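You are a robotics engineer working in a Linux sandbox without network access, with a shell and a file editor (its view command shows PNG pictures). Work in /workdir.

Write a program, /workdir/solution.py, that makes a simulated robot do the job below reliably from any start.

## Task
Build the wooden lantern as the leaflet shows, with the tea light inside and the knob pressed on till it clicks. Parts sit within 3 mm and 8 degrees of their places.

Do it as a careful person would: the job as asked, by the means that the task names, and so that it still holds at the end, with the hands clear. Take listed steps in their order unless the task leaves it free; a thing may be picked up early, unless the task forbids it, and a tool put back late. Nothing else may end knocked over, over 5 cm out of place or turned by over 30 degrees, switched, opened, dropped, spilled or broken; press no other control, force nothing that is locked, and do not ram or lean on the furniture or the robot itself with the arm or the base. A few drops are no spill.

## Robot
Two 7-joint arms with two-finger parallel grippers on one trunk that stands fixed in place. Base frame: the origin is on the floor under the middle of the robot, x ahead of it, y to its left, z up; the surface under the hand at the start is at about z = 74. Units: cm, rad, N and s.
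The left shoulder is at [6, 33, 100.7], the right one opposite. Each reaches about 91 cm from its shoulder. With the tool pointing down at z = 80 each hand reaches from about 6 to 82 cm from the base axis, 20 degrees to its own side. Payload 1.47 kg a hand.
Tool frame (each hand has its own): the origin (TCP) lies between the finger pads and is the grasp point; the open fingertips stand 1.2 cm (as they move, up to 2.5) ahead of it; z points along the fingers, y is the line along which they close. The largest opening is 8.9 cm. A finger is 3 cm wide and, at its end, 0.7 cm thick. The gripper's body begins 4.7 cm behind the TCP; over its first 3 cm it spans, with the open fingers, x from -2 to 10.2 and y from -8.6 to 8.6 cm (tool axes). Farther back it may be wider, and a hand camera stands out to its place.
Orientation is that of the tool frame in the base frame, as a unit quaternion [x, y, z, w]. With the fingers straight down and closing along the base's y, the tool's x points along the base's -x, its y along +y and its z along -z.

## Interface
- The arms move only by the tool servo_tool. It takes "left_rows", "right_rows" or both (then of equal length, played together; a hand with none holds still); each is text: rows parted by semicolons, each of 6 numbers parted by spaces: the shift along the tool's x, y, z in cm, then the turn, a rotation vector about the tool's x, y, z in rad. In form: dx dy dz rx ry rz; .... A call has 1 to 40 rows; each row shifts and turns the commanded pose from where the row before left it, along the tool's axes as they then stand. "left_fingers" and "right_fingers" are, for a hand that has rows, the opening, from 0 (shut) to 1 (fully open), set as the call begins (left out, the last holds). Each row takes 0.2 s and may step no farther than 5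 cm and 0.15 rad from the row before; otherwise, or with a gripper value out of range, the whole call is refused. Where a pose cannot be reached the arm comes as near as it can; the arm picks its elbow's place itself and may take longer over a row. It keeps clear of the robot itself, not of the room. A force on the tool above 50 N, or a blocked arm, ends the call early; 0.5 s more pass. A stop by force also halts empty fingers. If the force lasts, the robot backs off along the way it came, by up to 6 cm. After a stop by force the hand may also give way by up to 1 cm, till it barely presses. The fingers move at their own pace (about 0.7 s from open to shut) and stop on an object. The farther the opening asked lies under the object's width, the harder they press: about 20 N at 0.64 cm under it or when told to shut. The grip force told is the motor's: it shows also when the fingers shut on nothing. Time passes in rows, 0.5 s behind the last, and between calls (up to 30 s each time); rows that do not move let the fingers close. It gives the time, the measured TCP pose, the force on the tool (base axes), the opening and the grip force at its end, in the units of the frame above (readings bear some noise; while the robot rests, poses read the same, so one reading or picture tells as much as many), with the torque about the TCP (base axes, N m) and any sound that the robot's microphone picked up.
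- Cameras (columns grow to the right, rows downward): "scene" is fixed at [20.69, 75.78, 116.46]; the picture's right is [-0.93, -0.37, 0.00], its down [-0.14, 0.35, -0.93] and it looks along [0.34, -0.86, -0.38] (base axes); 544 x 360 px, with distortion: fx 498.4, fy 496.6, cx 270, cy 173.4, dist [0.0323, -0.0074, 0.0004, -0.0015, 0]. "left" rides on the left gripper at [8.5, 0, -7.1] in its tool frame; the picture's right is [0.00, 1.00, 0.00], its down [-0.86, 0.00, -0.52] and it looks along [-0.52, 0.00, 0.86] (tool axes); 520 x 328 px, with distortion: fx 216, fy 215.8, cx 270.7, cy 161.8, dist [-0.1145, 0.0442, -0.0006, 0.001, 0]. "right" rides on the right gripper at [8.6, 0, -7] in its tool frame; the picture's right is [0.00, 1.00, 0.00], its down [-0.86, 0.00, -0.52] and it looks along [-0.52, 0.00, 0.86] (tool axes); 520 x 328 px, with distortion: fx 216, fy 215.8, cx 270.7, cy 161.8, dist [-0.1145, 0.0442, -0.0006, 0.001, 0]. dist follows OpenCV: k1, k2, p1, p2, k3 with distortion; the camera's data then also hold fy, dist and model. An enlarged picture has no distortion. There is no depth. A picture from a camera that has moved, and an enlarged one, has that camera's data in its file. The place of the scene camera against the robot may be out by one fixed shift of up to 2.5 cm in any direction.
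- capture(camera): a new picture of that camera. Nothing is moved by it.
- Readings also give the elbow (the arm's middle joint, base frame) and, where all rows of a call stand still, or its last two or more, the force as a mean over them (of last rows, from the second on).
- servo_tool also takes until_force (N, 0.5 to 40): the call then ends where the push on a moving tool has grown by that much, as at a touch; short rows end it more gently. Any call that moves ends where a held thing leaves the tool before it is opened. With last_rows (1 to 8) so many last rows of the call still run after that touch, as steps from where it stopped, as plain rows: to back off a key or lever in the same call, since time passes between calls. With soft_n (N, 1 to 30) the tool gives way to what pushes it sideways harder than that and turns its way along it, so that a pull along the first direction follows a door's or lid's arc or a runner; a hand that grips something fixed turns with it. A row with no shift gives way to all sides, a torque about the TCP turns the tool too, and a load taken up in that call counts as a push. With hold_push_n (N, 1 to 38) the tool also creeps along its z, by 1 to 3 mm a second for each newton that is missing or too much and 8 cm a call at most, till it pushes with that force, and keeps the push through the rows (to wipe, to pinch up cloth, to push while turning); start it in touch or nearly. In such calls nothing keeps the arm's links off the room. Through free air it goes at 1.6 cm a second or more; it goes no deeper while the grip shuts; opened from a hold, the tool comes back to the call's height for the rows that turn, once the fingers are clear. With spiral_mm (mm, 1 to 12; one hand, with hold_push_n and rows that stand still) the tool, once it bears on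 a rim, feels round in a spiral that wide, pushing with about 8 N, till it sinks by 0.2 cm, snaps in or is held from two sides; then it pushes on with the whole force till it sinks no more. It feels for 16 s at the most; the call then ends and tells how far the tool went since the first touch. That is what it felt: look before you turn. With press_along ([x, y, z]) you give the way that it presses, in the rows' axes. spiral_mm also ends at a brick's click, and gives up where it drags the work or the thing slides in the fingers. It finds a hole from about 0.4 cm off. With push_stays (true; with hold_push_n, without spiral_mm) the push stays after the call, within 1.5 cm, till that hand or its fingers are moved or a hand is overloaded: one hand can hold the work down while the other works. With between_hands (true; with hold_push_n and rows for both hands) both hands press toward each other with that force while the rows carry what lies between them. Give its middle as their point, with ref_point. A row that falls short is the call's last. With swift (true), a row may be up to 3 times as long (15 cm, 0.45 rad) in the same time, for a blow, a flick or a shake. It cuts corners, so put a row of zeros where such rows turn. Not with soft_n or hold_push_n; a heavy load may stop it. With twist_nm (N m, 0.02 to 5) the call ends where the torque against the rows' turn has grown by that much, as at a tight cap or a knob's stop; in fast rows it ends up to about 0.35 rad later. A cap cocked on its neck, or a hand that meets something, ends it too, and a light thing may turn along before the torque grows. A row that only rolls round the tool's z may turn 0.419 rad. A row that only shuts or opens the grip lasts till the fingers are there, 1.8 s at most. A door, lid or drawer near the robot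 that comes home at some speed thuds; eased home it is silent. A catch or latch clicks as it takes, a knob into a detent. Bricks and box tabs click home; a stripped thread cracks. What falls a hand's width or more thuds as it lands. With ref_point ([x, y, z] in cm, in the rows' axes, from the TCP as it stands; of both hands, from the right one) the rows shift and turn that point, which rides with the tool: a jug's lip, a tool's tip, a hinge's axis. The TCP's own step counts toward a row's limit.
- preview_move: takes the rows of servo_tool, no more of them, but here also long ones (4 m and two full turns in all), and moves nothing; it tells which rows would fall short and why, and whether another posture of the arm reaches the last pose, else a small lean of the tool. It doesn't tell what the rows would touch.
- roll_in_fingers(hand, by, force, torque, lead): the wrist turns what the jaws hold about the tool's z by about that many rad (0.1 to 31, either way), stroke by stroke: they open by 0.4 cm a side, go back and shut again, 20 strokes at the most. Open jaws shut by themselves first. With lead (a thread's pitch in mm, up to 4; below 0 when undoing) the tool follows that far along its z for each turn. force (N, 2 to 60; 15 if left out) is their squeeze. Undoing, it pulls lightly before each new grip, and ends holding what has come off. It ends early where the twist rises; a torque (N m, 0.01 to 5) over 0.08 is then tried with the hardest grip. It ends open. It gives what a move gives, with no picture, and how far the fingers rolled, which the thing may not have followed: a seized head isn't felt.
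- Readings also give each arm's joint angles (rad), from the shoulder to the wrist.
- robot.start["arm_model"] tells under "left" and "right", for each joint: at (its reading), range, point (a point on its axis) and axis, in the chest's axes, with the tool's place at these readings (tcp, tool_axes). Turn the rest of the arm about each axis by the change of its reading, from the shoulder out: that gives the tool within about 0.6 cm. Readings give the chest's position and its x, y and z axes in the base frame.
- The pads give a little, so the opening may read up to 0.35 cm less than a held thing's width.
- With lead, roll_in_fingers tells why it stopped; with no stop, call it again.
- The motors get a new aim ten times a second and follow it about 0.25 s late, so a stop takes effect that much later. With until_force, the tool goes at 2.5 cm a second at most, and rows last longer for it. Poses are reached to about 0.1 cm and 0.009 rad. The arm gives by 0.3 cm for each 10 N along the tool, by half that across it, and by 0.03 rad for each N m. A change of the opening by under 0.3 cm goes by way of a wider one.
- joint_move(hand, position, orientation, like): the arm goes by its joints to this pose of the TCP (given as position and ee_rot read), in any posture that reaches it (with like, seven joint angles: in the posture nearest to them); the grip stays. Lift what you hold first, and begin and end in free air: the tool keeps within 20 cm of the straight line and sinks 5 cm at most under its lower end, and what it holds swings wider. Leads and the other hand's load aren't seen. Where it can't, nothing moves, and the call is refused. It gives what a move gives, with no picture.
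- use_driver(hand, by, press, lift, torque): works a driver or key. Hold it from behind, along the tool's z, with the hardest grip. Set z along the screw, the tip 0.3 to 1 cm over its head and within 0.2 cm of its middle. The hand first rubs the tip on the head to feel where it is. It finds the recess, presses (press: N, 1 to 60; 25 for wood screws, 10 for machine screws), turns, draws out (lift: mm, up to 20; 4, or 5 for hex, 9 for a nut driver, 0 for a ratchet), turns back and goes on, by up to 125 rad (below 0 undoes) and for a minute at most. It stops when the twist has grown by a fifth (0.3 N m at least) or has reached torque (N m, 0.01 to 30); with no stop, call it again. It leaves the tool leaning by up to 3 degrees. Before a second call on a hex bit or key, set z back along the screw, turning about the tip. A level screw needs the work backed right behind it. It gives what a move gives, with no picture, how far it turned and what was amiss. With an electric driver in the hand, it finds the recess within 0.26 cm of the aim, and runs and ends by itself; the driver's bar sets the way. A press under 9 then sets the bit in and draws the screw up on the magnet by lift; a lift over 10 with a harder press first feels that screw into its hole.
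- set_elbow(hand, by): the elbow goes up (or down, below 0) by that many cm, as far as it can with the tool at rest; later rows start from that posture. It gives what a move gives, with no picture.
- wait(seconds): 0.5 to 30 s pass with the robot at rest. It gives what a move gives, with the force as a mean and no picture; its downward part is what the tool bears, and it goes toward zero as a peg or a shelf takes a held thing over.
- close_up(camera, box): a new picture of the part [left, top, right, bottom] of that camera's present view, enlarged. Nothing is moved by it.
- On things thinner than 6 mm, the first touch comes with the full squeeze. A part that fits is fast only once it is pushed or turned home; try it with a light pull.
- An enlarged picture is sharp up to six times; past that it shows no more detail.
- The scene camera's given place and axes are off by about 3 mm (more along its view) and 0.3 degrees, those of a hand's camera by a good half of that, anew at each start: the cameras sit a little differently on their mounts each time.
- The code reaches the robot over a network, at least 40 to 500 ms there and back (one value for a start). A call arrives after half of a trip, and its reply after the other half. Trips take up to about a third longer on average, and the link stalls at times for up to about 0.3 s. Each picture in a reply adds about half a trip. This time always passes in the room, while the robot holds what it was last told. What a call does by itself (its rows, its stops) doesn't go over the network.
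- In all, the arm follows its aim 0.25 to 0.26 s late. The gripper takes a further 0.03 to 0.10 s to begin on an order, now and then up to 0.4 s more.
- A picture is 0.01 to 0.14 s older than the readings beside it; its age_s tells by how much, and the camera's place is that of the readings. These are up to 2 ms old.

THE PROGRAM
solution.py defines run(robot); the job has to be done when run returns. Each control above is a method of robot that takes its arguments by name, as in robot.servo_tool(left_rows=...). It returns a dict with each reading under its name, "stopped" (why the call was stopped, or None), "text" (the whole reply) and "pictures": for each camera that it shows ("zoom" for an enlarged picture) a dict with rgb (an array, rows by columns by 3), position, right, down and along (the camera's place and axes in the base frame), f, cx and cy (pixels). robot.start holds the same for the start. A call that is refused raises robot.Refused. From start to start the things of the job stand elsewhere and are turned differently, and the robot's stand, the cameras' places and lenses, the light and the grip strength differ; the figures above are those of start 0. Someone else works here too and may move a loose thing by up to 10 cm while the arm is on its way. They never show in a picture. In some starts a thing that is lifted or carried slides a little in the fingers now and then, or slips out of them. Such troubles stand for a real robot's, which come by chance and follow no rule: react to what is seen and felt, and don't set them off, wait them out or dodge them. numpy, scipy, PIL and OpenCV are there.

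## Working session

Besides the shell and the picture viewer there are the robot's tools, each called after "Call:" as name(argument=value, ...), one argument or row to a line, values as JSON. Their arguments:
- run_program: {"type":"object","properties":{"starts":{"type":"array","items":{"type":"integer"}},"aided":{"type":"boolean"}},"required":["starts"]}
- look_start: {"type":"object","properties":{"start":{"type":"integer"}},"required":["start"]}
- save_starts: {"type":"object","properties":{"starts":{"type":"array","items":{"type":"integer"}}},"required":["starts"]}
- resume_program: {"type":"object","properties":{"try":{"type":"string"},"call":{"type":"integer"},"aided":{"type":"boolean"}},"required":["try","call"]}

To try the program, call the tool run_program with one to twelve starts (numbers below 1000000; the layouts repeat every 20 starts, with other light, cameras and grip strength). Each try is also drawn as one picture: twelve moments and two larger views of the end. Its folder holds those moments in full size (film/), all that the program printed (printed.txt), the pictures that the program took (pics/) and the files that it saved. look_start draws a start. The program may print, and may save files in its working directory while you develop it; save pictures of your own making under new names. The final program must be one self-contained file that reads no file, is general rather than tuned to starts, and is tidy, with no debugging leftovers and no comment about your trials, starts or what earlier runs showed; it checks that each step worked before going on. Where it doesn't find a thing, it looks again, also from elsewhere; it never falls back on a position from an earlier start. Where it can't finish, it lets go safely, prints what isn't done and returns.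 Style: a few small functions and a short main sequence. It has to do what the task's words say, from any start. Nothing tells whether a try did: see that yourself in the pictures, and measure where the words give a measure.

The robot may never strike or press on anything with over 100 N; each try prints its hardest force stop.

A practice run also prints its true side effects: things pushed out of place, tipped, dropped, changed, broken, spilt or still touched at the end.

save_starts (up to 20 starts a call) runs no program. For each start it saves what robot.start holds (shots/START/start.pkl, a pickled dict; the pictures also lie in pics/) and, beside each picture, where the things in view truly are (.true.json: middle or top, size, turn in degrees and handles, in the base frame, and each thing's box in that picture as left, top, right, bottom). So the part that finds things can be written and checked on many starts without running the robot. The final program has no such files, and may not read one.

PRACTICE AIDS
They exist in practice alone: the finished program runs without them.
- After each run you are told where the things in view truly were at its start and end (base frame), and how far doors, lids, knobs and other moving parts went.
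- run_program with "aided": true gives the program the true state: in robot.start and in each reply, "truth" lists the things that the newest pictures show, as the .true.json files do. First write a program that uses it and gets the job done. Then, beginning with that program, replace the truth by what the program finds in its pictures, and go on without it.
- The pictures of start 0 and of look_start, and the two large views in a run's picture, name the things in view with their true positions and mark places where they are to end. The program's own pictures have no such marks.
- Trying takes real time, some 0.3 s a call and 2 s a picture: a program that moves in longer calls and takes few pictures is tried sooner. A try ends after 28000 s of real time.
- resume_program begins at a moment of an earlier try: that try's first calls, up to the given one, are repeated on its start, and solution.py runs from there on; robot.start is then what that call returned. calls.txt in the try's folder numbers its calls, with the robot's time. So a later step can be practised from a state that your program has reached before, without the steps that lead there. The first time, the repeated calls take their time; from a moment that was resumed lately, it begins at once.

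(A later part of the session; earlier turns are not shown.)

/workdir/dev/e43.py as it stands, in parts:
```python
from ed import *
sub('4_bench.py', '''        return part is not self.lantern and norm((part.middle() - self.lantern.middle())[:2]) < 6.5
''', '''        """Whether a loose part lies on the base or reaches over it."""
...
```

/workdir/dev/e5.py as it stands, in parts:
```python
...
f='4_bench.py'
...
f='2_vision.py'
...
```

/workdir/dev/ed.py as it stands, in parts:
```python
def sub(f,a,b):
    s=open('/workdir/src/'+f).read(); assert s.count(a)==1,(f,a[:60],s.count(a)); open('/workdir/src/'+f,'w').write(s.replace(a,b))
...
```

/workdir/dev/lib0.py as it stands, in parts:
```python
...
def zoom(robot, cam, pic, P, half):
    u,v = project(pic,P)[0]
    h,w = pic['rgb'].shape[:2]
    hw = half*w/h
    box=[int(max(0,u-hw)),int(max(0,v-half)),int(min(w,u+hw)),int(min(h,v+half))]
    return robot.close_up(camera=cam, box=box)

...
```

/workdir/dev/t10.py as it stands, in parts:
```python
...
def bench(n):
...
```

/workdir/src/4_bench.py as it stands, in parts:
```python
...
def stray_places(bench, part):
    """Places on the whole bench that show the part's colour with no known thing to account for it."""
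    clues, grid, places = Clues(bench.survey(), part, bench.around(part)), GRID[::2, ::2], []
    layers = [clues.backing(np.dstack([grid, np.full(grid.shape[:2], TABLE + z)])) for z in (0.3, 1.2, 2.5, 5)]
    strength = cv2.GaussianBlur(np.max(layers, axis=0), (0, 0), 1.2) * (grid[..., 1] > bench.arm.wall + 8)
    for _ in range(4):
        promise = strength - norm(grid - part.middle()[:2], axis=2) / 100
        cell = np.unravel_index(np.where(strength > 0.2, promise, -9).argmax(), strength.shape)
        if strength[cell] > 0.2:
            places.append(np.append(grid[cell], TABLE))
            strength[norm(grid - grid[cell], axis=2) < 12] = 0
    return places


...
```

```bash
cd /workdir; for r in 104 29 24 20; do echo == $r; grep -h "wall\|PRINT\|identify\|SOUND\|end real" runs/028_start$r/log.txt | sed 's/ \+/ /g' | cut -c1-170; awk '{ if (match($0,/\[[^]]*\]/)) { s=substr($0,RSTART+1,RLENGTH-2); split(s,a,","); if (a[2]+0<m) m=a[2]+0 } } END {print "min y",m}' runs/028_start$r/trace.txt; done
```

```text
== 104
[96] wall -63.3512512849187 [array([0.92, 0.94, 0.92]), array([0.96, 1.11, 1.21])]
[779] SOUND snap 397 press_home/seat_load/transfer
[790] PRINT The lantern is built.
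[798] end real 839 cpu 65
min y -40.07
== 29
[102] wall -83.52883895927712 [array([1.11, 1.1 , 1.09]), array([0.97, 0.98, 0.98])]
[844] SOUND snap 421 press_home/seat_load/transfer
[855] PRINT The lantern is built.
[863] end real 860 cpu 61
min y -51.22
== 24
[95] wall -63.116382544196384 [array([0.99, 0.98, 0.98]), array([1.02, 1.05, 1.11])]
[138] fit#4 call 65 identify tea r s=0.18 d=[ 22.47 -20.38 -14.76] [-174. -3. -6.] at [ 51.86 -63.42 74.21] tilt 173 of 16 first 0.07
[138] identify tea light near [ 43. -59.12 76.85] s=0.17 at [ 51.67 -63.57 76.24] z [-0.05 -0.07 1. ] cpu 6
[187] fit#5 call 88 identify tea r s=0.72 d=[-0.02 -0.24 -0.37] [1.3 0.8 6. ] at [ 36.78 -22.72 76.87] tilt 2 of 16 first 0.72
[187] identify tea light near [ 51.2 -17. 74. ] s=0.72 at [ 36.78 -22.72 76.87] z [ 0.02 -0.02 1. ] cpu 5
[750] fit#61 call 382 identify frame r s=0.10 d=[-4.94 -0.2 -1.33] [-132.3 94.1 -28.1] at [ 62.32 -58.59 74.29] tilt 155 of 8 first 0.05
[750] identify frame near [ 66. -51.12 75.5 ] s=0.10 at [ 63.82 -49.04 75.87] z [ 0.87 -0.14 -0.46] cpu 6
[798] fit#62 call 405 identify frame r s=0.16 d=[ 8.37 6.7 -3.19] [-50.9 -12.3 6.8] at [ 70.76 -37.01 75.74] tilt 52 of 8 first 0.05
[798] identify frame near [ 64.4 -41. 74. ] s=0.16 at [ 70.76 -37.01 75.74] z [-0.23 0.76 0.61] cpu 5
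[823] fit#63 call 415 identify frame r s=0.77 d=[-0.12 0.23 -0.3 ] [111.7 139.6 -0.1] at [ 53.48 -12.43 75.46] tilt 179 of 3 first 0.77
[823] identify frame near [ 58. -14.6 74. ] s=0.76 at [ 53.48 -12.43 75.46] z [-0.02 0.01 1. ] cpu 4
[970] PRINT Trying again: the knob is not where it was
[996] fit#81 call 508 identify knob r s=1.00 d=[0.02 0.01 0.03] [ 0.2 0.2 -0.4] at [ 35.28 -21.24 76.01] tilt 0 of 140 first 1.00
[996] identify knob near [ 38.26 -16.8 76.18] s=1.00 at [ 35.25 -21.22 76.09] z [ 0.34 -0.24 0.91] cpu 25
[1079] SOUND snap 537 press_home/seat_load/transfer
[1089] PRINT The lantern is built.
[1098] end real 1064 cpu 132
min y -47.54
== 20
[94] wall -63.63454044861597 [array([1.05, 1.03, 0.99]), array([1.01, 1.01, 1.02])]
[176] fit#6 call 80 identify tea r s=0.21 d=[ -3.3 -1.71 -10.1 ] [178.3 7.6 -0.3] at [ 25.28 -45.66 76.5 ] tilt 178 of 16 first 0.08
[176] identify tea light near [ 43. -59.63 76.85] s=0.15 at [ 25.34 -45.59 78.54] z [0.03 0.03 1. ] cpu 5
[224] fit#7 call 103 identify tea r s=0.35 d=[-0.48 7.3 -2.22] [159.3 36.4 0.6] at [57.3 -8.65 74.73] tilt 163 of 16 first 0.28
[224] identify tea light near [ 50.8 -17. 74. ] s=0.27 at [57.16 -7.78 77.09] z [-0.01 0.59 0.81] cpu 6
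[250] fit#8 call 112 identify tea r s=0.40 d=[-1.07 0.58 -1.14] [ 29.6 -112.7 -65.7] at [ 64.81 -38.78 74.84] tilt 106 of 16 first 0.22
[250] identify tea light near [ 65.2 -39.8 74. ] s=0.27 at [ 66.18 -39.62 75.7 ] z [ 0.83 -0.56 -0.04] cpu 6
[275] fit#9 call 121 identify tea r s=0.39 d=[ 8.65 -3.98 -2.13] [-41.1 170.6 18.5] at [ 57.74 -15.9 74.76] tilt 167 of 14 first 0.14
[275] identify tea light near [58. -7.4 74. ] s=0.39 at [ 57.74 -15.9 74.76] z [ 0.01 0.22 -0.98] cpu 6
[296] fit#10 call 130 identify tea r s=0.39 d=[ 15.64 -12.52 -0.42] [-76.2 121.3 56.6] at [ 39.93 -61.08 75.43] tilt 130 of 16 first 0.13
[296] identify tea light near [ 26.4 -55.4 74. ] s=0.35 at [ 40.23 -62.43 76.94] z [-0.01 -0.78 0.63] cpu 6
[296] PRINT Putting off: the tea light is not to be found
[336] fit#12 call 149 identify tea r s=0.40 d=[ 30.8 -15.6 -9.82] [-105.6 92.4 39.5] at [ 59.07 -59.6 76.8 ] tilt 134 of 16 first 0.08
[336] identify tea light near [ 43. -59.63 76.85] s=0.40 at [ 59.07 -59.6 76.8 ] z [-0. 0.72 -0.69] cpu 6
[399] fit#14 call 179 identify tea r s=0.35 d=[ 0.41 -0.29 -2.48] [ 22.6 -171.2 28.8] at [57.19 -8.7 74.83] tilt 160 of 16 first 0.25
[399] identify tea light near [ 52. -17. 74.] s=0.32 at [ 49.67 -16.41 76.67] z [-0.27 0.23 0.94] cpu 6
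[425] fit#15 call 188 identify tea r s=0.37 d=[ 0.19 -0.87 -1.3 ] [ 97.7 -23.8 113.3] at [ 66.44 -39.8 75.54] tilt 80 of 14 first 0.21
[425] identify tea light near [ 64.4 -41. 74. ] s=0.31 at [ 64.46 -38.59 75.29] z [-0.85 0.52 0.03] cpu 6
[450] fit#16 call 197 identify tea r s=0.19 d=[ 9.1 -7.84 -2.02] [-108.7 -142.1 -2.5] at [ 33.27 -64.1 73.78] tilt 178 of 16 first 0.09
[450] identify tea light near [ 26.4 -53. 74. ] s=0.16 at [ 33.24 -64.13 75.8 ] z [ 0. -0. 1.] cpu 6
[473] fit#17 call 207 identify tea r s=0.34 d=[-0.39 -1.63 -0.95] [ 66.8 -32.9 -116.1] at [ 10.13 -32.99 74.86] tilt 61 of 14 first 0.17
[473] identify tea light near [ 24.8 -41. 74. ] s=0.34 at [ 10.13 -32.99 74.86] z [-0.87 0.03 0.49] cpu 5
[473] PRINT Putting off: the tea light is not to be found
[510] fit#19 call 223 identify tea r s=0.19 d=[-21.32 -2.55 -3.07] [112.5 92.7 -38.8] at [ 39.49 -59.23 79.7 ] tilt 139 of 16 first 0.15
[510] identify tea light near [ 43. -59.63 76.85] s=0.16 at [ 34.23 -58.82 80.29] z [-0.9 0.32 0.3 ] cpu 6
[559] fit#20 call 246 identify tea r s=0.36 d=[ 0.54 -7.97 -2.57] [ -25.2 -176.3 -10.8] at [ 57.81 -16.11 74.37] tilt 173 of 16 first 0.23
[559] identify tea light near [ 49.2 -12.6 74. ] s=0.33 at [ 57.87 -16.22 76.41] z [ 0.05 -0.1 0.99] cpu 5
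[583] fit#21 call 255 identify tea r s=0.33 d=[ 0.29 -0.3 -2.04] [ -85.5 60.1 -138.5] at [ 66.45 -39.83 75.53] tilt 74 of 16 first 0.17
[583] identify tea light near [ 64.8 -40.2 74. ] s=0.23 at [ 64.82 -38.47 76.3 ] z [-0.73 0.62 0.28] cpu 5
[609] fit#22 call 264 identify tea r s=0.30 d=[-0.14 -2.71 -2.53] [141.5 -70.8 78.5] at [ 10.6 -35.84 73.46] tilt 127 of 16 first 0.16
[609] identify tea light near [ 26.8 -49.4 74. ] s=0.27 at [ 9.24 -34.99 74.82] z [-0.64 0.4 0.65] cpu 5
[635] fit#23 call 276 identify tea l s=0.78 d=[ 0.17 0.01 -0.4 ] [ 3.7 1.2 110.2] at [34.92 17.07 76.92] tilt 3 of 14 first 0.76
[635] identify tea light near [35.6 16.6 74. ] s=0.78 at [34.92 17.07 76.92] z [ 0.06 -0.02 1. ] cpu 5
[1166] fit#80 call 553 identify frame r s=0.14 d=[-2.58 13.38 3.38] [ 31.7 -83.1 -74.4] at [ 63. -44.32 79.08] tilt 81 of 8 first 0.07
[1166] identify frame near [ 66. -51.63 75.5 ] s=0.10 at [ 70.7 -36.88 76.38] z [ 0.31 -0.76 -0.57] cpu 6
[1218] fit#81 call 577 identify frame r s=0.19 d=[10.38 -9.64 -0.51] [ 18.6 177.6 -6.1] at [ 77.87 -68.05 75.01] tilt 176 of 8 first 0.09
[1218] identify frame near [ 68. -50.6 74. ] s=0.14 at [ 70.64 -41.92 78.14] z [-0.56 0.83 0.02] cpu 6
[1237] fit#82 call 586 identify frame r s=0.15 d=[ 0.59 -3.17 0.19] [ 21.9 136.9 -81.8] at [ 71.12 -38.87 76.36] tilt 116 of 8 first 0.08
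[1237] identify frame near [ 66. -38.6 74. ] s=0.15 at [ 71.12 -38.87 76.36] z [ 0.14 -0.89 -0.44] cpu 6
[1261] fit#83 call 595 identify frame r s=0.74 d=[ 0.06 0.19 -0.29] [-1.1 -0.9 -0. ] at [ 53.51 -12.47 75.55] tilt 1 of 3 first 0.74
[1261] identify frame near [ 56.8 -16.6 74. ] s=0.74 at [ 53.52 -12.47 75.55] z [-0.02 0.02 1. ] cpu 4
[1285] PRINT Trying again: the frame is not where it was
[1309] fit#87 call 619 identify frame r s=0.76 d=[ 0.16 0. -0.11] [-1.3 -0.4 4. ] at [ 47.42 -11.21 75.53] tilt 1 of 3 first 0.76
[1309] identify frame near [ 53.58 -12.54 75.5 ] s=0.76 at [ 47.42 -11.21 75.53] z [-0.01 0.02 1. ] cpu 4
[1462] SOUND snap 698 press_home/seat_load/transfer
[1472] PRINT The lantern is built.
[1480] end real 1315 cpu 200
min y -48.17
```

```bash
cd /workdir/dev; cat > e.py <<'E'
from ed import *
sub('4_bench.py',"""    strength = cv2.GaussianBlur(np.max(layers, axis=0), (0, 0), 1.2) * (grid[..., 1] > bench.arm.wall + 8)
    for _ in range(4):
""","""    on_bench = (grid > (bench.board[0, 3] - 18, bench.arm.wall + 8)).all(axis=2)
    strength = cv2.GaussianBlur(np.max(layers, axis=0), (0, 0), 1.2) * on_bench
    for _ in range(4 + 2 * part.put_off):
""")
E
python3 e.py; cd ..; ./mk.sh; awk 'length>120{print FILENAME": "FNR": "length}' src/*.py; rm -rf src_v7; cp -r src src_v7
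```

```text
(no output)
```

Call:
run_program(
  starts=[110,111,112,113,114,115,116,117,118,119],
  aided=false,
)

```text
start 110: the program ran to its end; ended at 978 s after 480 calls; force stops 0; side effects: none; picture: runs/029_start110/film.png
truly, at the start (base frame, cm): battery tea light middle [49.9, -9.1, 76.8], turned 12.0 degrees; lantern post middle [57.5, 33.0, 81.3], turned -90.0 degrees; lantern post middle [62.5, 33.0, 81.3], turned -90.0 degrees; lantern post middle [67.5, 33.0, 81.3], turned -90.0 degrees; lantern post middle [72.5, 33.0, 81.3], turned -90.0 degrees; lantern panel middle [59.0, 21.0, 80.1], turned -90.0 degrees; lantern panel middle [63.0, 21.0, 80.1], turned -90.0 degrees; lantern panel middle [67.0, 21.0, 80.1], turned -90.0 degrees; lantern panel middle [71.0, 21.0, 80.1], turned -90.0 degrees; lantern frame middle [68.5, -12.5, 75.5], turned -86.0 degrees; lantern roof middle [53.3, -30.2, 78.0], turned -53.0 degrees; lantern knob middle [75.7, 0.5, 76.2], turned -128.0 degrees; lantern project board middle [61.0, 3.5, 75.1], turned -90.0 degrees; lantern base middle [65.0, 3.5, 75.8], turned -90.0 degrees
truly, at the end (base frame, cm): battery tea light middle [64.9, 3.7, 78.0], turned 27.0 degrees; lantern post middle [69.2, -0.4, 81.9], turned -89.0 degrees; lantern post middle [69.1, 8.0, 81.9], turned -89.0 degrees; lantern post middle [60.8, -0.6, 81.9], turned -90.0 degrees; lantern post middle [60.7, 7.8, 81.9], turned -89.0 degrees; lantern panel middle [69.1, 3.8, 81.9], turned -89.0 degrees; lantern panel middle [65.1, -0.5, 81.9], turned 1.0 degrees; lantern panel middle [64.8, 7.9, 81.9], turned 1.0 degrees; lantern panel middle [60.8, 3.7, 81.9], turned -89.0 degrees; lantern frame middle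 [64.9, 3.7, 87.8], turned -179.0 degrees; lantern roof middle [64.9, 3.8, 90.7], turned -88.0 degrees; lantern knob middle [64.9, 3.8, 94.1], turned -122.0 degrees
Trying again: the tea light is not where it was
The lantern is built.

start 111: the program ran to its end; ended at 806 s after 422 calls; force stops 0; side effects: none; picture: runs/029_start111/film.png
truly, at the start (base frame, cm): battery tea light middle [55.2, -33.3, 76.8], turned -108.0 degrees; lantern post middle [52.5, 13.0, 81.3], turned -90.0 degrees; lantern post middle [57.5, 13.0, 81.3], turned -90.0 degrees; lantern post middle [62.5, 13.0, 81.3], turned -90.0 degrees; lantern post middle [67.5, 13.0, 81.3], turned -90.0 degrees; lantern panel middle [54.0, 1.0, 80.1], turned -90.0 degrees; lantern panel middle [58.0, 1.0, 80.1], turned -90.0 degrees; lantern panel middle [62.0, 1.0, 80.1], turned -90.0 degrees; lantern panel middle [66.0, 1.0, 80.1], turned -90.0 degrees; lantern frame middle [44.9, -4.4, 75.5], turned 100.0 degrees; lantern roof middle [66.1, -29.2, 78.0], turned -91.0 degrees; lantern knob middle [47.4, -46.9, 76.2], turned -101.0 degrees; lantern project board middle [56.0, -16.5, 75.1], turned -90.0 degrees; lantern base middle [60.0, -16.5, 75.8], turned -90.0 degrees
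truly, at the end (base frame, cm): lantern post middle [64.2, -20.7, 81.9], turned -90.0 degrees; lantern post middle [64.2, -12.3, 81.9], turned -90.0 degrees; lantern post middle [55.8, -20.8, 81.9], turned -180.0 degrees; lantern post middle [55.8, -12.3, 81.9], turned -92.0 degrees; lantern panel middle [64.2, -16.5, 81.9], turned -90.0 degrees; lantern panel middle [60.1, -20.7, 81.9], turned -180.0 degrees; lantern panel middle [60.1, -12.3, 81.9], turned -180.0 degrees; lantern panel middle [55.8, -16.6, 81.9], turned -90.0 degrees; lantern frame middle [60.0, -16.5, 87.8], turned 90.0 degrees; lantern roof middle [60.0, -16.5, 90.7], turned 0.0 degrees; lantern knob middle [60.0, -16.5, 94.1], turned -179.0 degrees
The lantern is built.

start 112: the program ran to its end; ended at 898 s after 461 calls; force stops 0; side effects: none; picture: runs/029_start112/film.png
truly, at the start (base frame, cm): battery tea light middle [51.2, -10.9, 76.8], turned 100.0 degrees; lantern post middle [52.5, 28.0, 81.3], turned -90.0 degrees; lantern post middle [57.5, 28.0, 81.3], turned -90.0 degrees; lantern post middle [62.5, 28.0, 81.3], turned -90.0 degrees; lantern post middle [67.5, 28.0, 81.3], turned -90.0 degrees; lantern panel middle [54.0, 16.0, 80.1], turned -90.0 degrees; lantern panel middle [58.0, 16.0, 80.1], turned -90.0 degrees; lantern panel middle [62.0, 16.0, 80.1], turned -90.0 degrees; lantern panel middle [66.0, 16.0, 80.1], turned -90.0 degrees; lantern frame middle [66.8, -15.8, 75.5], turned -91.0 degrees; lantern roof middle [63.0, -44.7, 77.1], turned 112.0 degrees; lantern knob middle [58.1, -13.2, 76.2], turned 163.0 degrees; lantern base middle [60.0, -1.5, 75.8], turned -90.0 degrees; lantern project board middle [56.0, -1.5, 75.1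], turned -90.0 degrees
truly, at the end (base frame, cm): battery tea light middle [59.8, -1.6, 78.0], turned 110.0 degrees; lantern post middle [64.1, -5.7, 81.9], turned -89.0 degrees; lantern post middle [64.0, 2.7, 81.9], turned -89.0 degrees; lantern post middle [55.7, -5.8, 81.9], turned -90.0 degrees; lantern post middle [55.6, 2.6, 81.9], turned -89.0 degrees; lantern panel middle [64.0, -1.5, 81.9], turned -89.0 degrees; lantern panel middle [59.9, -5.8, 81.9], turned 1.0 degrees; lantern panel middle [59.8, 2.6, 81.9], turned 1.0 degrees; lantern panel middle [55.6, -1.7, 81.9], turned -89.0 degrees; lantern frame middle [59.8, -1.6, 87.8], turned -89.0 degrees; lantern roof middle [59.9, -1.6, 90.7], turned 91.0 degrees; lantern knob middle [59.9, -1.6, 94.1], turned 179.0 degrees
The lantern is built.

start 113: the program ran to its end; ended at 1118 s after 520 calls; force stops 0; side effects: none; picture: runs/029_start113/film.png
truly, at the start (base frame, cm): battery tea light middle [36.1, -12.2, 76.8], turned -112.0 degrees; lantern post middle [42.5, 23.0, 81.3], turned -90.0 degrees; lantern post middle [47.5, 23.0, 81.3], turned -90.0 degrees; lantern post middle [52.5, 23.0, 81.3], turned -90.0 degrees; lantern post middle [57.5, 23.0, 81.3], turned -90.0 degrees; lantern panel middle [44.0, 11.0, 80.1], turned -90.0 degrees; lantern panel middle [48.0, 11.0, 80.1], turned -90.0 degrees; lantern panel middle [52.0, 11.0, 80.1], turned -90.0 degrees; lantern panel middle [56.0, 11.0, 80.1], turned -90.0 degrees; lantern frame middle [55.4, -20.8, 75.5], turned 74.0 degrees; lantern roof middle [47.4, -39.2, 78.0], turned 53.0 degrees; lantern knob middle [32.9, -23.2, 76.2], turned 53.0 degrees; lantern project board middle [46.0,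 -6.5, 75.1], turned -90.0 degrees; lantern base middle [50.0, -6.5, 75.8], turned -90.0 degrees; lantern leaflet middle [77.0, 0.5, 87.3], turned -85.0 degrees
truly, at the end (base frame, cm): battery tea light middle [50.0, -6.6, 78.0], turned -98.0 degrees; lantern post middle [54.3, -10.8, 81.9], turned -89.0 degrees; lantern post middle [54.2, -2.3, 81.9], turned -90.0 degrees; lantern post middle [45.8, -2.4, 81.9], turned 93.0 degrees; lantern post middle [45.9, -10.9, 81.9], turned 179.0 degrees; lantern panel middle [54.2, -6.6, 81.9], turned -89.0 degrees; lantern panel middle [50.1, -10.9, 81.9], turned 1.0 degrees; lantern panel middle [50.0, -2.4, 81.9], turned 1.0 degrees; lantern panel middle [45.9, -6.6, 81.9], turned -90.0 degrees; lantern frame middle [50.0, -6.6, 87.8], turned 91.0 degrees; lantern roof middle [50.0, -6.6, 90.7], turned 91.0 degrees; lantern knob middle [50.0, -6.6, 94.1], turned 67.0 degrees
Trying again: the post slipped out of the fingers
Putting off: the post is hard to take where it lies
Trying again: the hand met something on its way to the post
The lantern is built.

start 114: the program ran to its end; ended at 1201 s after 560 calls; force stops 0; side effects: none; picture: runs/029_start114/film.png
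truly, at the start (base frame, cm): battery tea light middle [32.0, -4.1, 76.8], turned -139.0 degrees; lantern post middle [42.5, 18.0, 81.3], turned -90.0 degrees; lantern post middle [47.5, 18.0, 81.3], turned -90.0 degrees; lantern post middle [52.5, 18.0, 81.3], turned -90.0 degrees; lantern post middle [57.5, 18.0, 81.3], turned -90.0 degrees; lantern panel middle [44.0, 6.0, 80.1], turned -90.0 degrees; lantern panel middle [48.0, 6.0, 80.1], turned -90.0 degrees; lantern panel middle [52.0, 6.0, 80.1], turned -90.0 degrees; lantern panel middle [56.0, 6.0, 80.1], turned -90.0 degrees; lantern frame middle [53.5, -27.5, 75.5], turned -86.0 degrees; lantern roof middle [37.0, -25.3, 78.0], turned 18.0 degrees; lantern knob middle [66.1, -37.6, 75.3], turned 13.0 degrees; lantern base middle [50.0, -11.5, 75.8], turned -90.0 degrees; lantern project board middle [46.0, -11.5, 75.1], turned -90.0 degrees; lantern leaflet middle [77.2, -21.6, 87.3], turned -88.0 degrees; blue sock middle [69.9, 34.6, 74.4], its own corners (two of the hem, then the upper outer ends) [[55.8, 38.3, 74.5], [69.1, 28.0, 74.5], [85.1, 35.2, 74.6], [82.4, 40.3, 74.7]], the middle of its top edge [67.1, 35.0, 74.1], 100% lying open
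truly, at the end (base frame, cm): battery tea light middle [49.9, -11.5, 78.0], turned -175.0 degrees; lantern post middle [54.2, -15.7, 81.9], turned -180.0 degrees; lantern post middle [54.2, -7.3, 81.9], turned -90.0 degrees; lantern post middle [45.7, -15.7, 81.9], turned 179.0 degrees; lantern post middle [45.8, -7.2, 81.9], turned -90.0 degrees; lantern panel middle [54.2, -11.5, 81.9], turned -90.0 degrees; lantern panel middle [50.0, -15.7, 81.9], turned 180.0 degrees; lantern panel middle [50.0, -7.3, 81.9], turned -1.0 degrees; lantern panel middle [45.8, -11.4, 81.9], turned -90.0 degrees; lantern frame middle [50.0, -11.5, 87.8], turned 0.0 degrees; lantern roof middle [50.1, -11.5, 90.7], turned 0.0 degrees; lantern knob middle [50.1, -11.5, 94.1], turned 104.0 degrees
Trying again: the hand met something on its way to the frame
Putting off: the knob is hard to take where it lies
Putting off: the knob is hard to take where it lies
The lantern is built.

start 115: the program ran to its end; ended at 1087 s after 508 calls; force stops 0; side effects: none; picture: runs/029_start115/film.png
truly, at the start (base frame, cm): battery tea light middle [52.6, 0.5, 76.8], turned -3.0 degrees; lantern post middle [57.5, 28.0, 81.3], turned -90.0 degrees; lantern post middle [62.5, 28.0, 81.3], turned -90.0 degrees; lantern post middle [67.5, 28.0, 81.3], turned -90.0 degrees; lantern post middle [72.5, 28.0, 81.3], turned -90.0 degrees; lantern panel middle [59.0, 16.0, 80.1], turned -90.0 degrees; lantern panel middle [63.0, 16.0, 80.1], turned -90.0 degrees; lantern panel middle [67.0, 16.0, 80.1], turned -90.0 degrees; lantern panel middle [71.0, 16.0, 80.1], turned -90.0 degrees; lantern frame middle [68.5, -17.5, 75.5], turned -86.0 degrees; lantern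 roof middle [51.0, -27.0, 78.0], turned 55.0 degrees; lantern knob middle [73.8, -41.4, 75.3], turned -12.0 degrees; lantern project board middle [61.0, -1.5, 75.1], turned -90.0 degrees; lantern base middle [65.0, -1.5, 75.8], turned -90.0 degrees
truly, at the end (base frame, cm): battery tea light middle [65.0, -1.6, 78.0], turned -13.0 degrees; lantern post middle [69.3, -5.8, 81.9], turned -90.0 degrees; lantern post middle [69.3, 2.6, 81.9], turned -90.0 degrees; lantern post middle [60.9, -5.8, 81.9], turned -91.0 degrees; lantern post middle [60.9, 2.6, 81.9], turned -89.0 degrees; lantern panel middle [69.3, -1.5, 81.9], turned -90.0 degrees; lantern panel middle [65.2, -5.8, 81.9], turned 0.0 degrees; lantern panel middle [65.2, 2.7, 81.9], turned 0.0 degrees; lantern panel middle [60.9, -1.6, 81.9], turned -90.0 degrees; lantern frame middle [65.1, -1.5, 87.8], turned -90.0 degrees; lantern roof middle [65.2, -1.5, 90.7], turned 90.0 degrees; lantern knob middle [65.2, -1.5, 94.1], turned -139.0 degrees
Putting off: the knob is hard to take where it lies
The lantern is built.

start 116: the program ran to its end; ended at 842 s after 498 calls; force stops 0; side effects: none; picture: runs/029_start116/film.png
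truly, at the start (base frame, cm): battery tea light middle [62.3, 0.4, 76.5], turned -104.0 degrees; lantern post middle [42.5, 28.0, 81.3], turned -90.0 degrees; lantern post middle [47.5, 28.0, 81.3], turned -90.0 degrees; lantern post middle [52.5, 28.0, 81.3], turned -90.0 degrees; lantern post middle [57.5, 28.0, 81.3], turned -90.0 degrees; lantern panel middle [44.0, 16.0, 80.1], turned -90.0 degrees; lantern panel middle [48.0, 16.0, 80.1], turned -90.0 degrees; lantern panel middle [52.0, 16.0, 80.1], turned -90.0 degrees; lantern panel middle [56.0, 16.0, 80.1], turned -90.0 degrees; lantern frame middle [56.7, -20.1, 75.5], turned 10.0 degrees; lantern roof middle [38.6, -35.2, 78.0], turned 91.0 degrees; lantern knob middle [50.5, -31.2, 76.2], turned 46.0 degrees; lantern base middle [50.0, -1.5, 75.8], turned -90.0 degrees; lantern project board middle [46.0, -1.5, 75.1], turned -90.0 degrees; lantern leaflet middle [77.1, -3.1, 87.3], turned -92.0 degrees
truly, at the end (base frame, cm): battery tea light middle [49.6, -1.6, 78.0], turned 36.0 degrees; lantern post middle [53.8, -5.8, 81.9], turned -90.0 degrees; lantern post middle [53.8, 2.6, 81.9], turned 1.0 degrees; lantern post middle [45.4, -5.9, 81.9], turned -90.0 degrees; lantern post middle [45.4, 2.5, 81.9], turned -89.0 degrees; lantern panel middle [53.8, -1.7, 81.9], turned -89.0 degrees; lantern panel middle [49.7, -5.8, 81.9], turned 1.0 degrees; lantern panel middle [49.5, 2.5, 81.9], turned 0.0 degrees; lantern panel middle [45.4, -1.7, 81.9], turned -90.0 degrees; lantern frame middle [49.6, -1.6, 87.8], turned 1.0 degrees; lantern roof middle [49.6, -1.6, 90.7], turned 90.0 degrees; lantern knob middle [49.6, -1.6, 94.1], turned 90.0 degrees
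Trying again: the post slipped out of the fingers
The lantern is built.

start 117: the program ran to its end; ended at 878 s after 465 calls; force stops 0; side effects: none; picture: runs/029_start117/film.png
truly, at the start (base frame, cm): battery tea light middle [50.3, 10.1, 76.8], turned -6.0 degrees; lantern post middle [57.5, 23.0, 81.3], turned -90.0 degrees; lantern post middle [62.5, 23.0, 81.3], turned -90.0 degrees; lantern post middle [67.5, 23.0, 81.3], turned -90.0 degrees; lantern post middle [72.5, 23.0, 81.3], turned -90.0 degrees; lantern panel middle [59.0, 11.0, 80.1], turned -90.0 degrees; lantern panel middle [63.0, 11.0, 80.1], turned -90.0 degrees; lantern panel middle [67.0, 11.0, 80.1], turned -90.0 degrees; lantern panel middle [71.0, 11.0, 80.1], turned -90.0 degrees; lantern frame middle [68.5, -22.5, 75.5], turned -86.0 degrees; lantern roof middle [57.3, -37.7, 78.0], turned -50.0 degrees; lantern knob middle [74.6, -2.0, 76.2], turned 107.0 degrees; lantern project board middle [61.0, -6.5, 75.1], turned -90.0 degrees; lantern base middle [65.0, -6.5, 75.8], turned -90.0 degrees
truly, at the end (base frame, cm): battery tea light middle [65.0, -6.7, 78.0], turned 10.0 degrees; lantern post middle [69.2, -11.0, 81.9], turned -90.0 degrees; lantern post middle [69.3, -2.5, 81.9], turned -91.0 degrees; lantern post middle [60.8, -10.9, 81.9], turned -91.0 degrees; lantern post middle [60.9, -2.5, 81.9], turned -91.0 degrees; lantern panel middle [69.2, -6.7, 81.9], turned -91.0 degrees; lantern panel middle [65.0, -10.9, 81.9], turned 180.0 degrees; lantern panel middle [65.1, -2.5, 81.9], turned 180.0 degrees; lantern panel middle [60.8, -6.7, 81.9], turned -91.0 degrees; lantern frame middle [65.0, -6.7, 87.8], turned -91.0 degrees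; lantern roof middle [65.0, -6.7, 90.7], turned 0.0 degrees; lantern knob middle [65.0, -6.7, 94.1], turned 110.0 degrees
The lantern is built.

start 118: the program ran to its end; ended at 2014 s after 848 calls; force stops 0; side effects: none; picture: runs/029_start118/film.png
truly, at the start (base frame, cm): battery tea light middle [40.7, -17.8, 76.8], turned -89.0 degrees; lantern post middle [47.5, 23.0, 81.3], turned -90.0 degrees; lantern post middle [52.5, 23.0, 81.3], turned -90.0 degrees; lantern post middle [57.5, 23.0, 81.3], turned -90.0 degrees; lantern post middle [62.5, 23.0, 81.3], turned -90.0 degrees; lantern panel middle [49.0, 11.0, 80.1], turned -90.0 degrees; lantern panel middle [53.0, 11.0, 80.1], turned -90.0 degrees; lantern panel middle [57.0, 11.0, 80.1], turned -90.0 degrees; lantern panel middle [61.0, 11.0, 80.1], turned -90.0 degrees; lantern frame middle [58.5, -22.5, 75.5], turned -86.0 degrees; lantern roof middle [46.2, -36.8, 78.0], turned 80.0 degrees; lantern knob middle [55.9, -39.2, 76.2], turned -98.0 degrees; lantern base middle [55.0, -6.5, 75.8], turned -90.0 degrees; lantern project board middle [51.0, -6.5, 75.1], turned -90.0 degrees; lantern leaflet middle [83.2, -13.1, 87.3], turned -89.0 degrees; tea towel middle [75.7, -55.0, 76.1], its own corners [[87.1, -46.1, 75.4], [86.8, -54.7, 75.0], [66.1, -64.2, 74.1], [78.8, -50.8, 78.6]], 21% lying open
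truly, at the end (base frame, cm): battery tea light middle [57.6, -8.5, 78.0], turned -106.0 degrees; lantern post middle [60.0, -13.9, 81.9], turned -111.0 degrees; lantern post middle [63.1, -6.1, 81.9], turned -111.0 degrees; lantern post middle [52.2, -10.9, 81.9], turned -111.0 degrees; lantern post middle [55.3, -3.1, 81.9], turned -112.0 degrees; lantern panel middle [61.6, -10.0, 81.9], turned -112.0 degrees; lantern panel middle [56.1, -12.4, 81.9], turned -21.0 degrees; lantern panel middle [59.2, -4.6, 81.9], turned 159.0 degrees; lantern panel middle [53.7, -7.0, 81.9], turned -112.0 degrees; lantern frame middle [57.7, -8.5, 87.8], turned -111.0 degrees; lantern roof middle [57.6, -8.5, 90.7], turned 159.0 degrees; lantern knob middle [57.6, -8.5, 94.1], turned -75.0 degrees
Trying again: the panel slipped out of the fingers
Putting off: the panel is hard to take where it lies
Trying again: the panel does not go into its seat
Trying again: the panel does not go into its seat
Putting off: the panel is hard to take where it lies
Trying again: the panel is not where it was
The lantern is built.

start 119: the program ran to its end; ended at 826 s after 416 calls; force stops 0; side effects: none; picture: runs/029_start119/film.png
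truly, at the start (base frame, cm): battery tea light middle [48.1, -25.7, 76.8], turned -97.0 degrees; lantern post middle [52.5, 33.0, 81.3], turned -90.0 degrees; lantern post middle [57.5, 33.0, 81.3], turned -90.0 degrees; lantern post middle [62.5, 33.0, 81.3], turned -90.0 degrees; lantern post middle [67.5, 33.0, 81.3], turned -90.0 degrees; lantern panel middle [54.0, 21.0, 80.1], turned -90.0 degrees; lantern panel middle [58.0, 21.0, 80.1], turned -90.0 degrees; lantern panel middle [62.0, 21.0, 80.1], turned -90.0 degrees; lantern panel middle [66.0, 21.0, 80.1], turned -90.0 degrees; lantern frame middle [63.5, -12.5, 75.5], turned -86.0 degrees; lantern roof middle [72.6, -27.8, 77.7], turned -113.0 degrees; lantern knob middle [47.4, -17.0, 76.2], turned -106.0 degrees
truly, at the end (base frame, cm): battery tea light middle [60.0, 3.5, 78.0], turned -64.0 degrees; lantern post middle [64.2, -0.7, 81.9], turned -90.0 degrees; lantern post middle [64.2, 7.7, 81.9], turned -90.0 degrees; lantern post middle [55.8, -0.7, 81.9], turned -90.0 degrees; lantern post middle [55.8, 7.7, 81.9], turned -90.0 degrees; lantern panel middle [64.2, 3.4, 81.9], turned -90.0 degrees; lantern panel middle [60.1, -0.7, 81.9], turned 0.0 degrees; lantern panel middle [60.1, 7.7, 81.9], turned 0.0 degrees; lantern panel middle [55.8, 3.5, 81.9], turned -90.0 degrees; lantern frame middle [60.0, 3.6, 87.8], turned -90.0 degrees; lantern roof middle [60.0, 3.6, 90.7], turned -90.0 degrees; lantern knob middle [60.0, 3.6, 94.1], turned -93.0 degrees
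The lantern is built.
```

View /workdir/runs/029_start118/film.png

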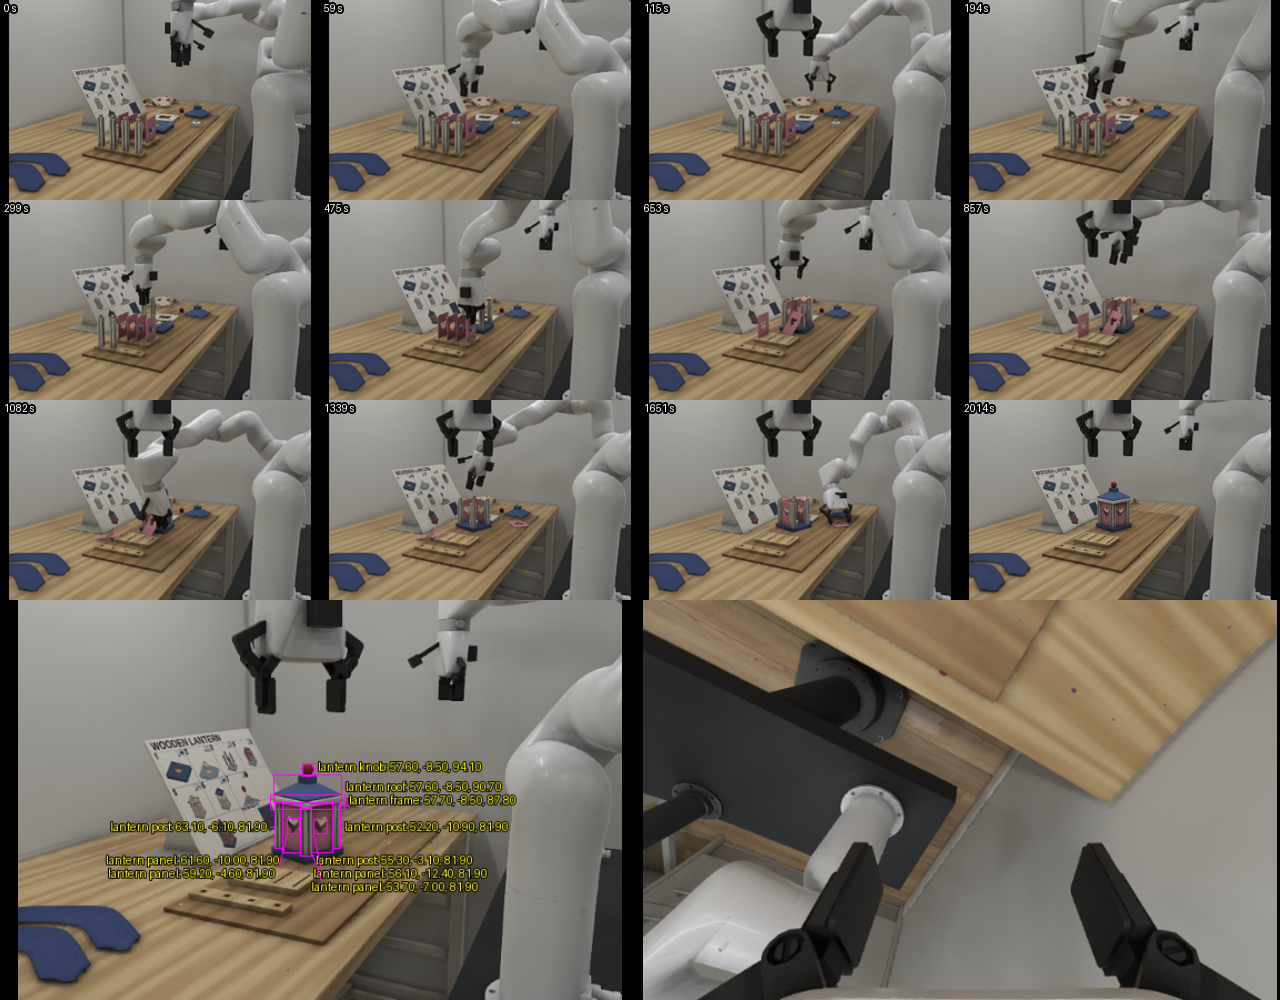

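View /workdir/runs/029_start111/film.png

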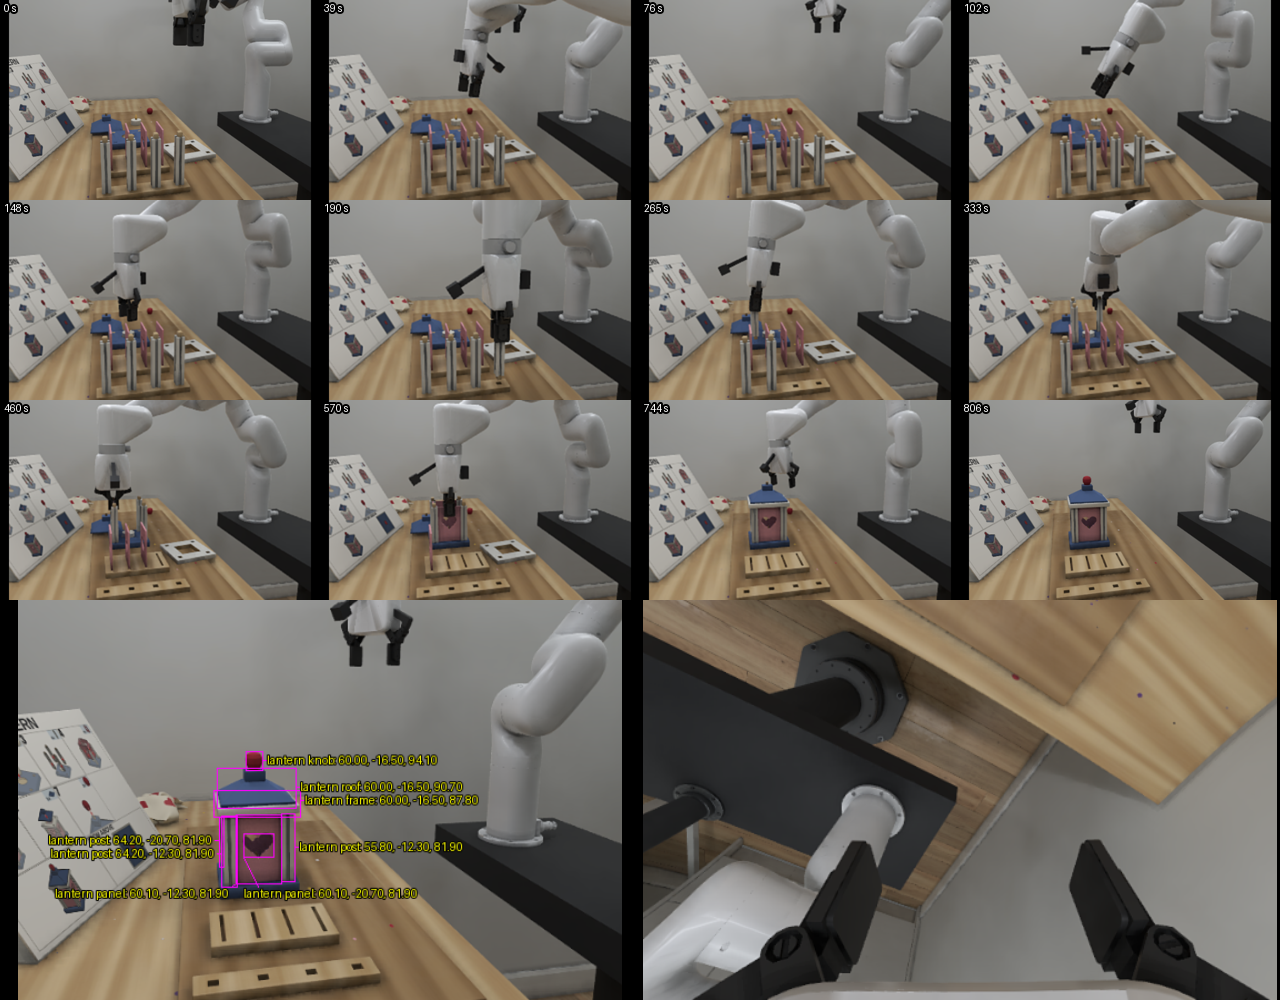

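```bash
cd /workdir; cp solution.py dev/solution_029.py; ls runs/029_start118/pics | grep png | tr '\n' ' '
```

```text
000_left.png 000_right.png 000_scene.png 007_right.png 009_right.png 012_right.png 017_left.png 020_left.png 024_zoom.png 028_zoom.png 031_zoom.png 034_zoom.png 037_zoom.png 039_zoom.png 046_zoom.png 050_zoom.png 053_zoom.png 057_zoom.png 060_zoom.png 062_zoom.png 066_zoom.png 068_zoom.png 071_zoom.png 073_zoom.png 077_zoom.png 085_zoom.png 103_zoom.png 105_zoom.png 111_zoom.png 114_zoom.png 117_zoom.png 126_zoom.png 142_zoom.png 145_zoom.png 150_zoom.png 153_zoom.png 156_zoom.png 170_zoom.png 183_zoom.png 185_zoom.png 188_zoom.png 190_zoom.png 194_zoom.png 202_zoom.png 216_zoom.png 218_zoom.png 224_zoom.png 226_zoom.png 229_zoom.png 237_zoom.png 246_zoom.png 249_zoom.png 252_zoom.png 254_zoom.png 257_zoom.png 266_zoom.png 280_zoom.png 282_zoom.png 288_zoom.png 290_zoom.png 293_zoom.png 304_zoom.png 318_zoom.png 320_zoom.png 325_zoom.png 327_zoom.png 330_zoom.png 340_zoom.png 342_zoom.png 345_left.png 348_left.png 350_left.png 353_left.png 356_zoom.png 358_zoom.png 364_zoom.png 366_zoom.png 372_zoom.png 374_zoom.png 377_zoom.png 384_zoom.png 388_zoom.png 393_zoom.png 397_zoom.png 401_zoom.png 405_zoom.png 409_zoom.png 413_zoom.png 424_zoom.png 426_zoom.png 431_zoom.png 433_zoom.png 439_zoom.png 448_zoom.png 454_zoom.png 458_zoom.png 463_zoom.png 467_zoom.png 471_zoom.png 475_zoom.png 479_zoom.png 489_zoom.png 491_zoom.png 494_left.png 496_left.png 498_left.png 501_left.png 504_zoom.png 506_zoom.png 511_zoom.png 513_zoom.png 517_zoom.png 519_zoom.png 521_zoom.png 523_zoom.png 533_zoom.png 535_zoom.png 537_right.png 539_right.png 541_right.png 544_right.png 547_zoom.png 549_zoom.png 553_zoom.png 555_zoom.png 568_zoom.png 570_zoom.png 572_left.png 574_left.png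 576_left.png 579_left.png 582_zoom.png 584_zoom.png 590_zoom.png 592_zoom.png 595_zoom.png 608_zoom.png 610_zoom.png 612_zoom.png 615_zoom.png 618_zoom.png 622_zoom.png 624_zoom.png 626_right.png 628_right.png 630_right.png 633_right.png 637_zoom.png 639_zoom.png 641_zoom.png 643_zoom.png 646_zoom.png 656_zoom.png 669_zoom.png 671_zoom.png 673_zoom.png 675_zoom.png 678_zoom.png 680_zoom.png 683_zoom.png 685_zoom.png 688_zoom.png 690_zoom.png 693_zoom.png 695_zoom.png 698_zoom.png 701_zoom.png 704_zoom.png 706_zoom.png 711_zoom.png 713_zoom.png 718_zoom.png 720_zoom.png 723_zoom.png 738_zoom.png 740_zoom.png 746_zoom.png 748_zoom.png 751_zoom.png 759_zoom.png 772_zoom.png 774_zoom.png 777_zoom.png 779_zoom.png 782_zoom.png 784_zoom.png 787_zoom.png 789_zoom.png 792_zoom.png 794_zoom.png 797_zoom.png 799_zoom.png 802_zoom.png 804_zoom.png 807_zoom.png 809_zoom.png 812_zoom.png 814_zoom.png 817_zoom.png 819_zoom.png 823_zoom.png 830_zoom.png 840_zoom.png 842_zoom.png 845_zoom.png 847_zoom.png 850_zoom.png 857_zoom.png 870_zoom.png 872_zoom.png 876_zoom.png 878_zoom.png 881_zoom.png 891_zoom.png 898_zoom.png 911_zoom.png 913_zoom.png 
```

```bash
cd /workdir/dev; python3 - <<'E'
import cv2,numpy as np,glob
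def L(p): return cv2.resize(cv2.imread(p),(390,246))
r='/workdir/runs/029_start118/pics/'
fs=[r+f'{n}_zoom.png' for n in (330,356,358,377,384,393,413,448,454,463,479)]
z=sorted(glob.glob('/workdir/runs/029_start111/pics/*zoom.png')); fs.append(z[-13])
ims=[cv2.putText(L(f),f[-28:-19]+' '+f[-12:-9],(4,16),0,0.5,(0,255,0),1) for f in fs]
cv2.imwrite('/workdir/v/a.png',np.vstack([np.hstack(ims[k:k+3]) for k in range(0,12,3)]))
E
```

```text
(no output)
```

View /workdir/v/a.png

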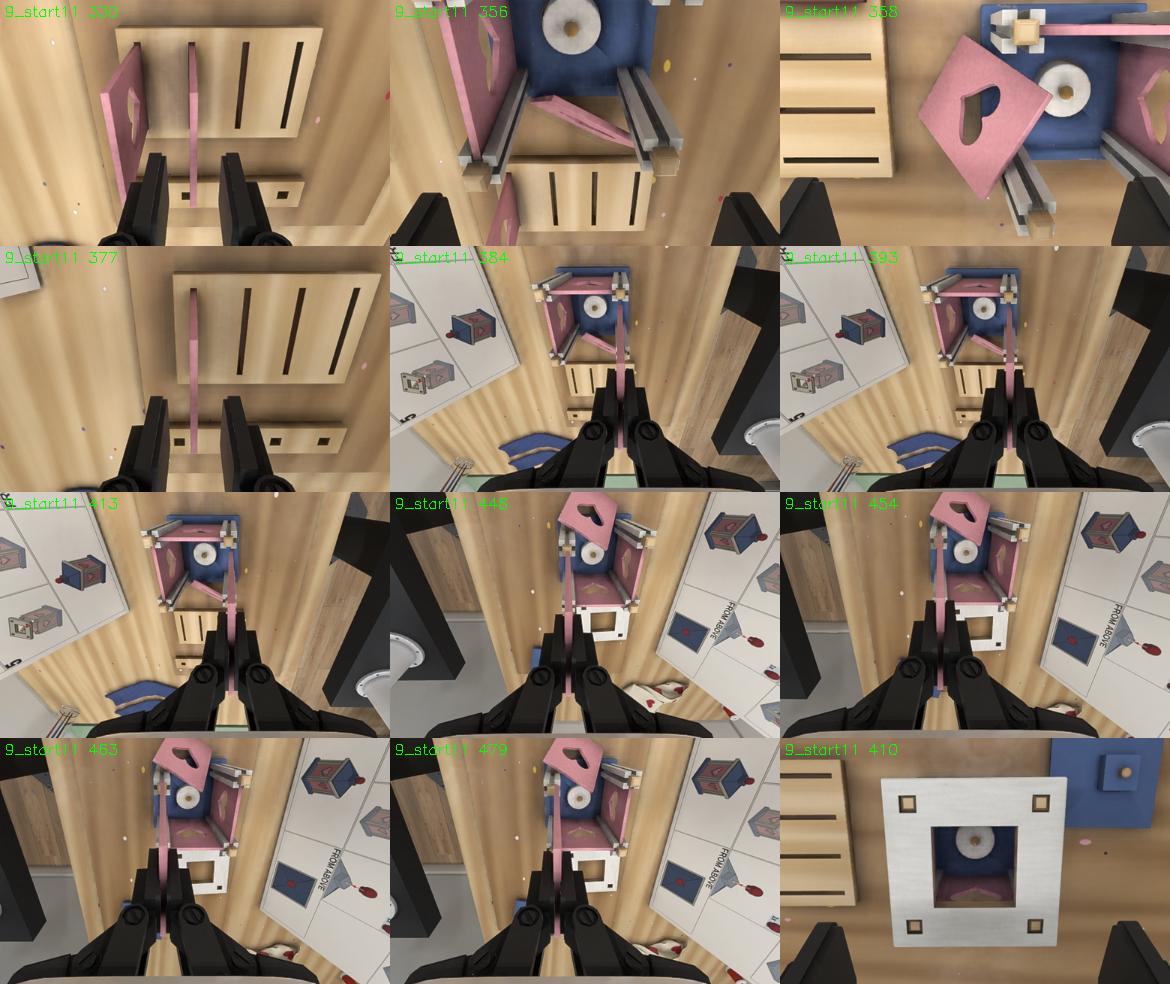

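Call:
save_starts(
  starts=[200,201,202,203,204,205,206,207,208,209,210,211,212,213,214,215,216,217,218,219],
)

```text
shots/200: start.pkl, pics/000_scene.true.json, pics/000_right.true.json, pics/000_left.true.json
shots/201: start.pkl, pics/000_scene.true.json, pics/000_right.true.json, pics/000_left.true.json
shots/202: start.pkl, pics/000_scene.true.json, pics/000_right.true.json, pics/000_left.true.json
shots/203: start.pkl, pics/000_scene.true.json, pics/000_right.true.json, pics/000_left.true.json
shots/204: start.pkl, pics/000_scene.true.json, pics/000_right.true.json, pics/000_left.true.json
shots/205: start.pkl, pics/000_scene.true.json, pics/000_right.true.json, pics/000_left.true.json
shots/206: start.pkl, pics/000_scene.true.json, pics/000_right.true.json, pics/000_left.true.json
shots/207: start.pkl, pics/000_scene.true.json, pics/000_right.true.json, pics/000_left.true.json
shots/208: start.pkl, pics/000_scene.true.json, pics/000_right.true.json, pics/000_left.true.json
shots/209: start.pkl, pics/000_scene.true.json, pics/000_right.true.json, pics/000_left.true.json
shots/210: start.pkl, pics/000_scene.true.json, pics/000_right.true.json, pics/000_left.true.json
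shots/211: start.pkl, pics/000_scene.true.json, pics/000_right.true.json, pics/000_left.true.json
shots/212: start.pkl, pics/000_scene.true.json, pics/000_right.true.json, pics/000_left.true.json
shots/213: start.pkl, pics/000_scene.true.json, pics/000_right.true.json, pics/000_left.true.json
shots/214: start.pkl, pics/000_scene.true.json, pics/000_right.true.json, pics/000_left.true.json
shots/215: start.pkl, pics/000_scene.true.json, pics/000_right.true.json, pics/000_left.true.json
shots/216: start.pkl, pics/000_scene.true.json, pics/000_right.true.json, pics/000_left.true.json
shots/217: start.pkl, pics/000_scene.true.json, pics/000_right.true.json, pics/000_left.true.json
shots/218: start.pkl, pics/000_scene.true.json, pics/000_right.true.json, pics/000_left.true.json
shots/219: start.pkl, pics/000_scene.true.json, pics/000_right.true.json, pics/000_left.true.json
```

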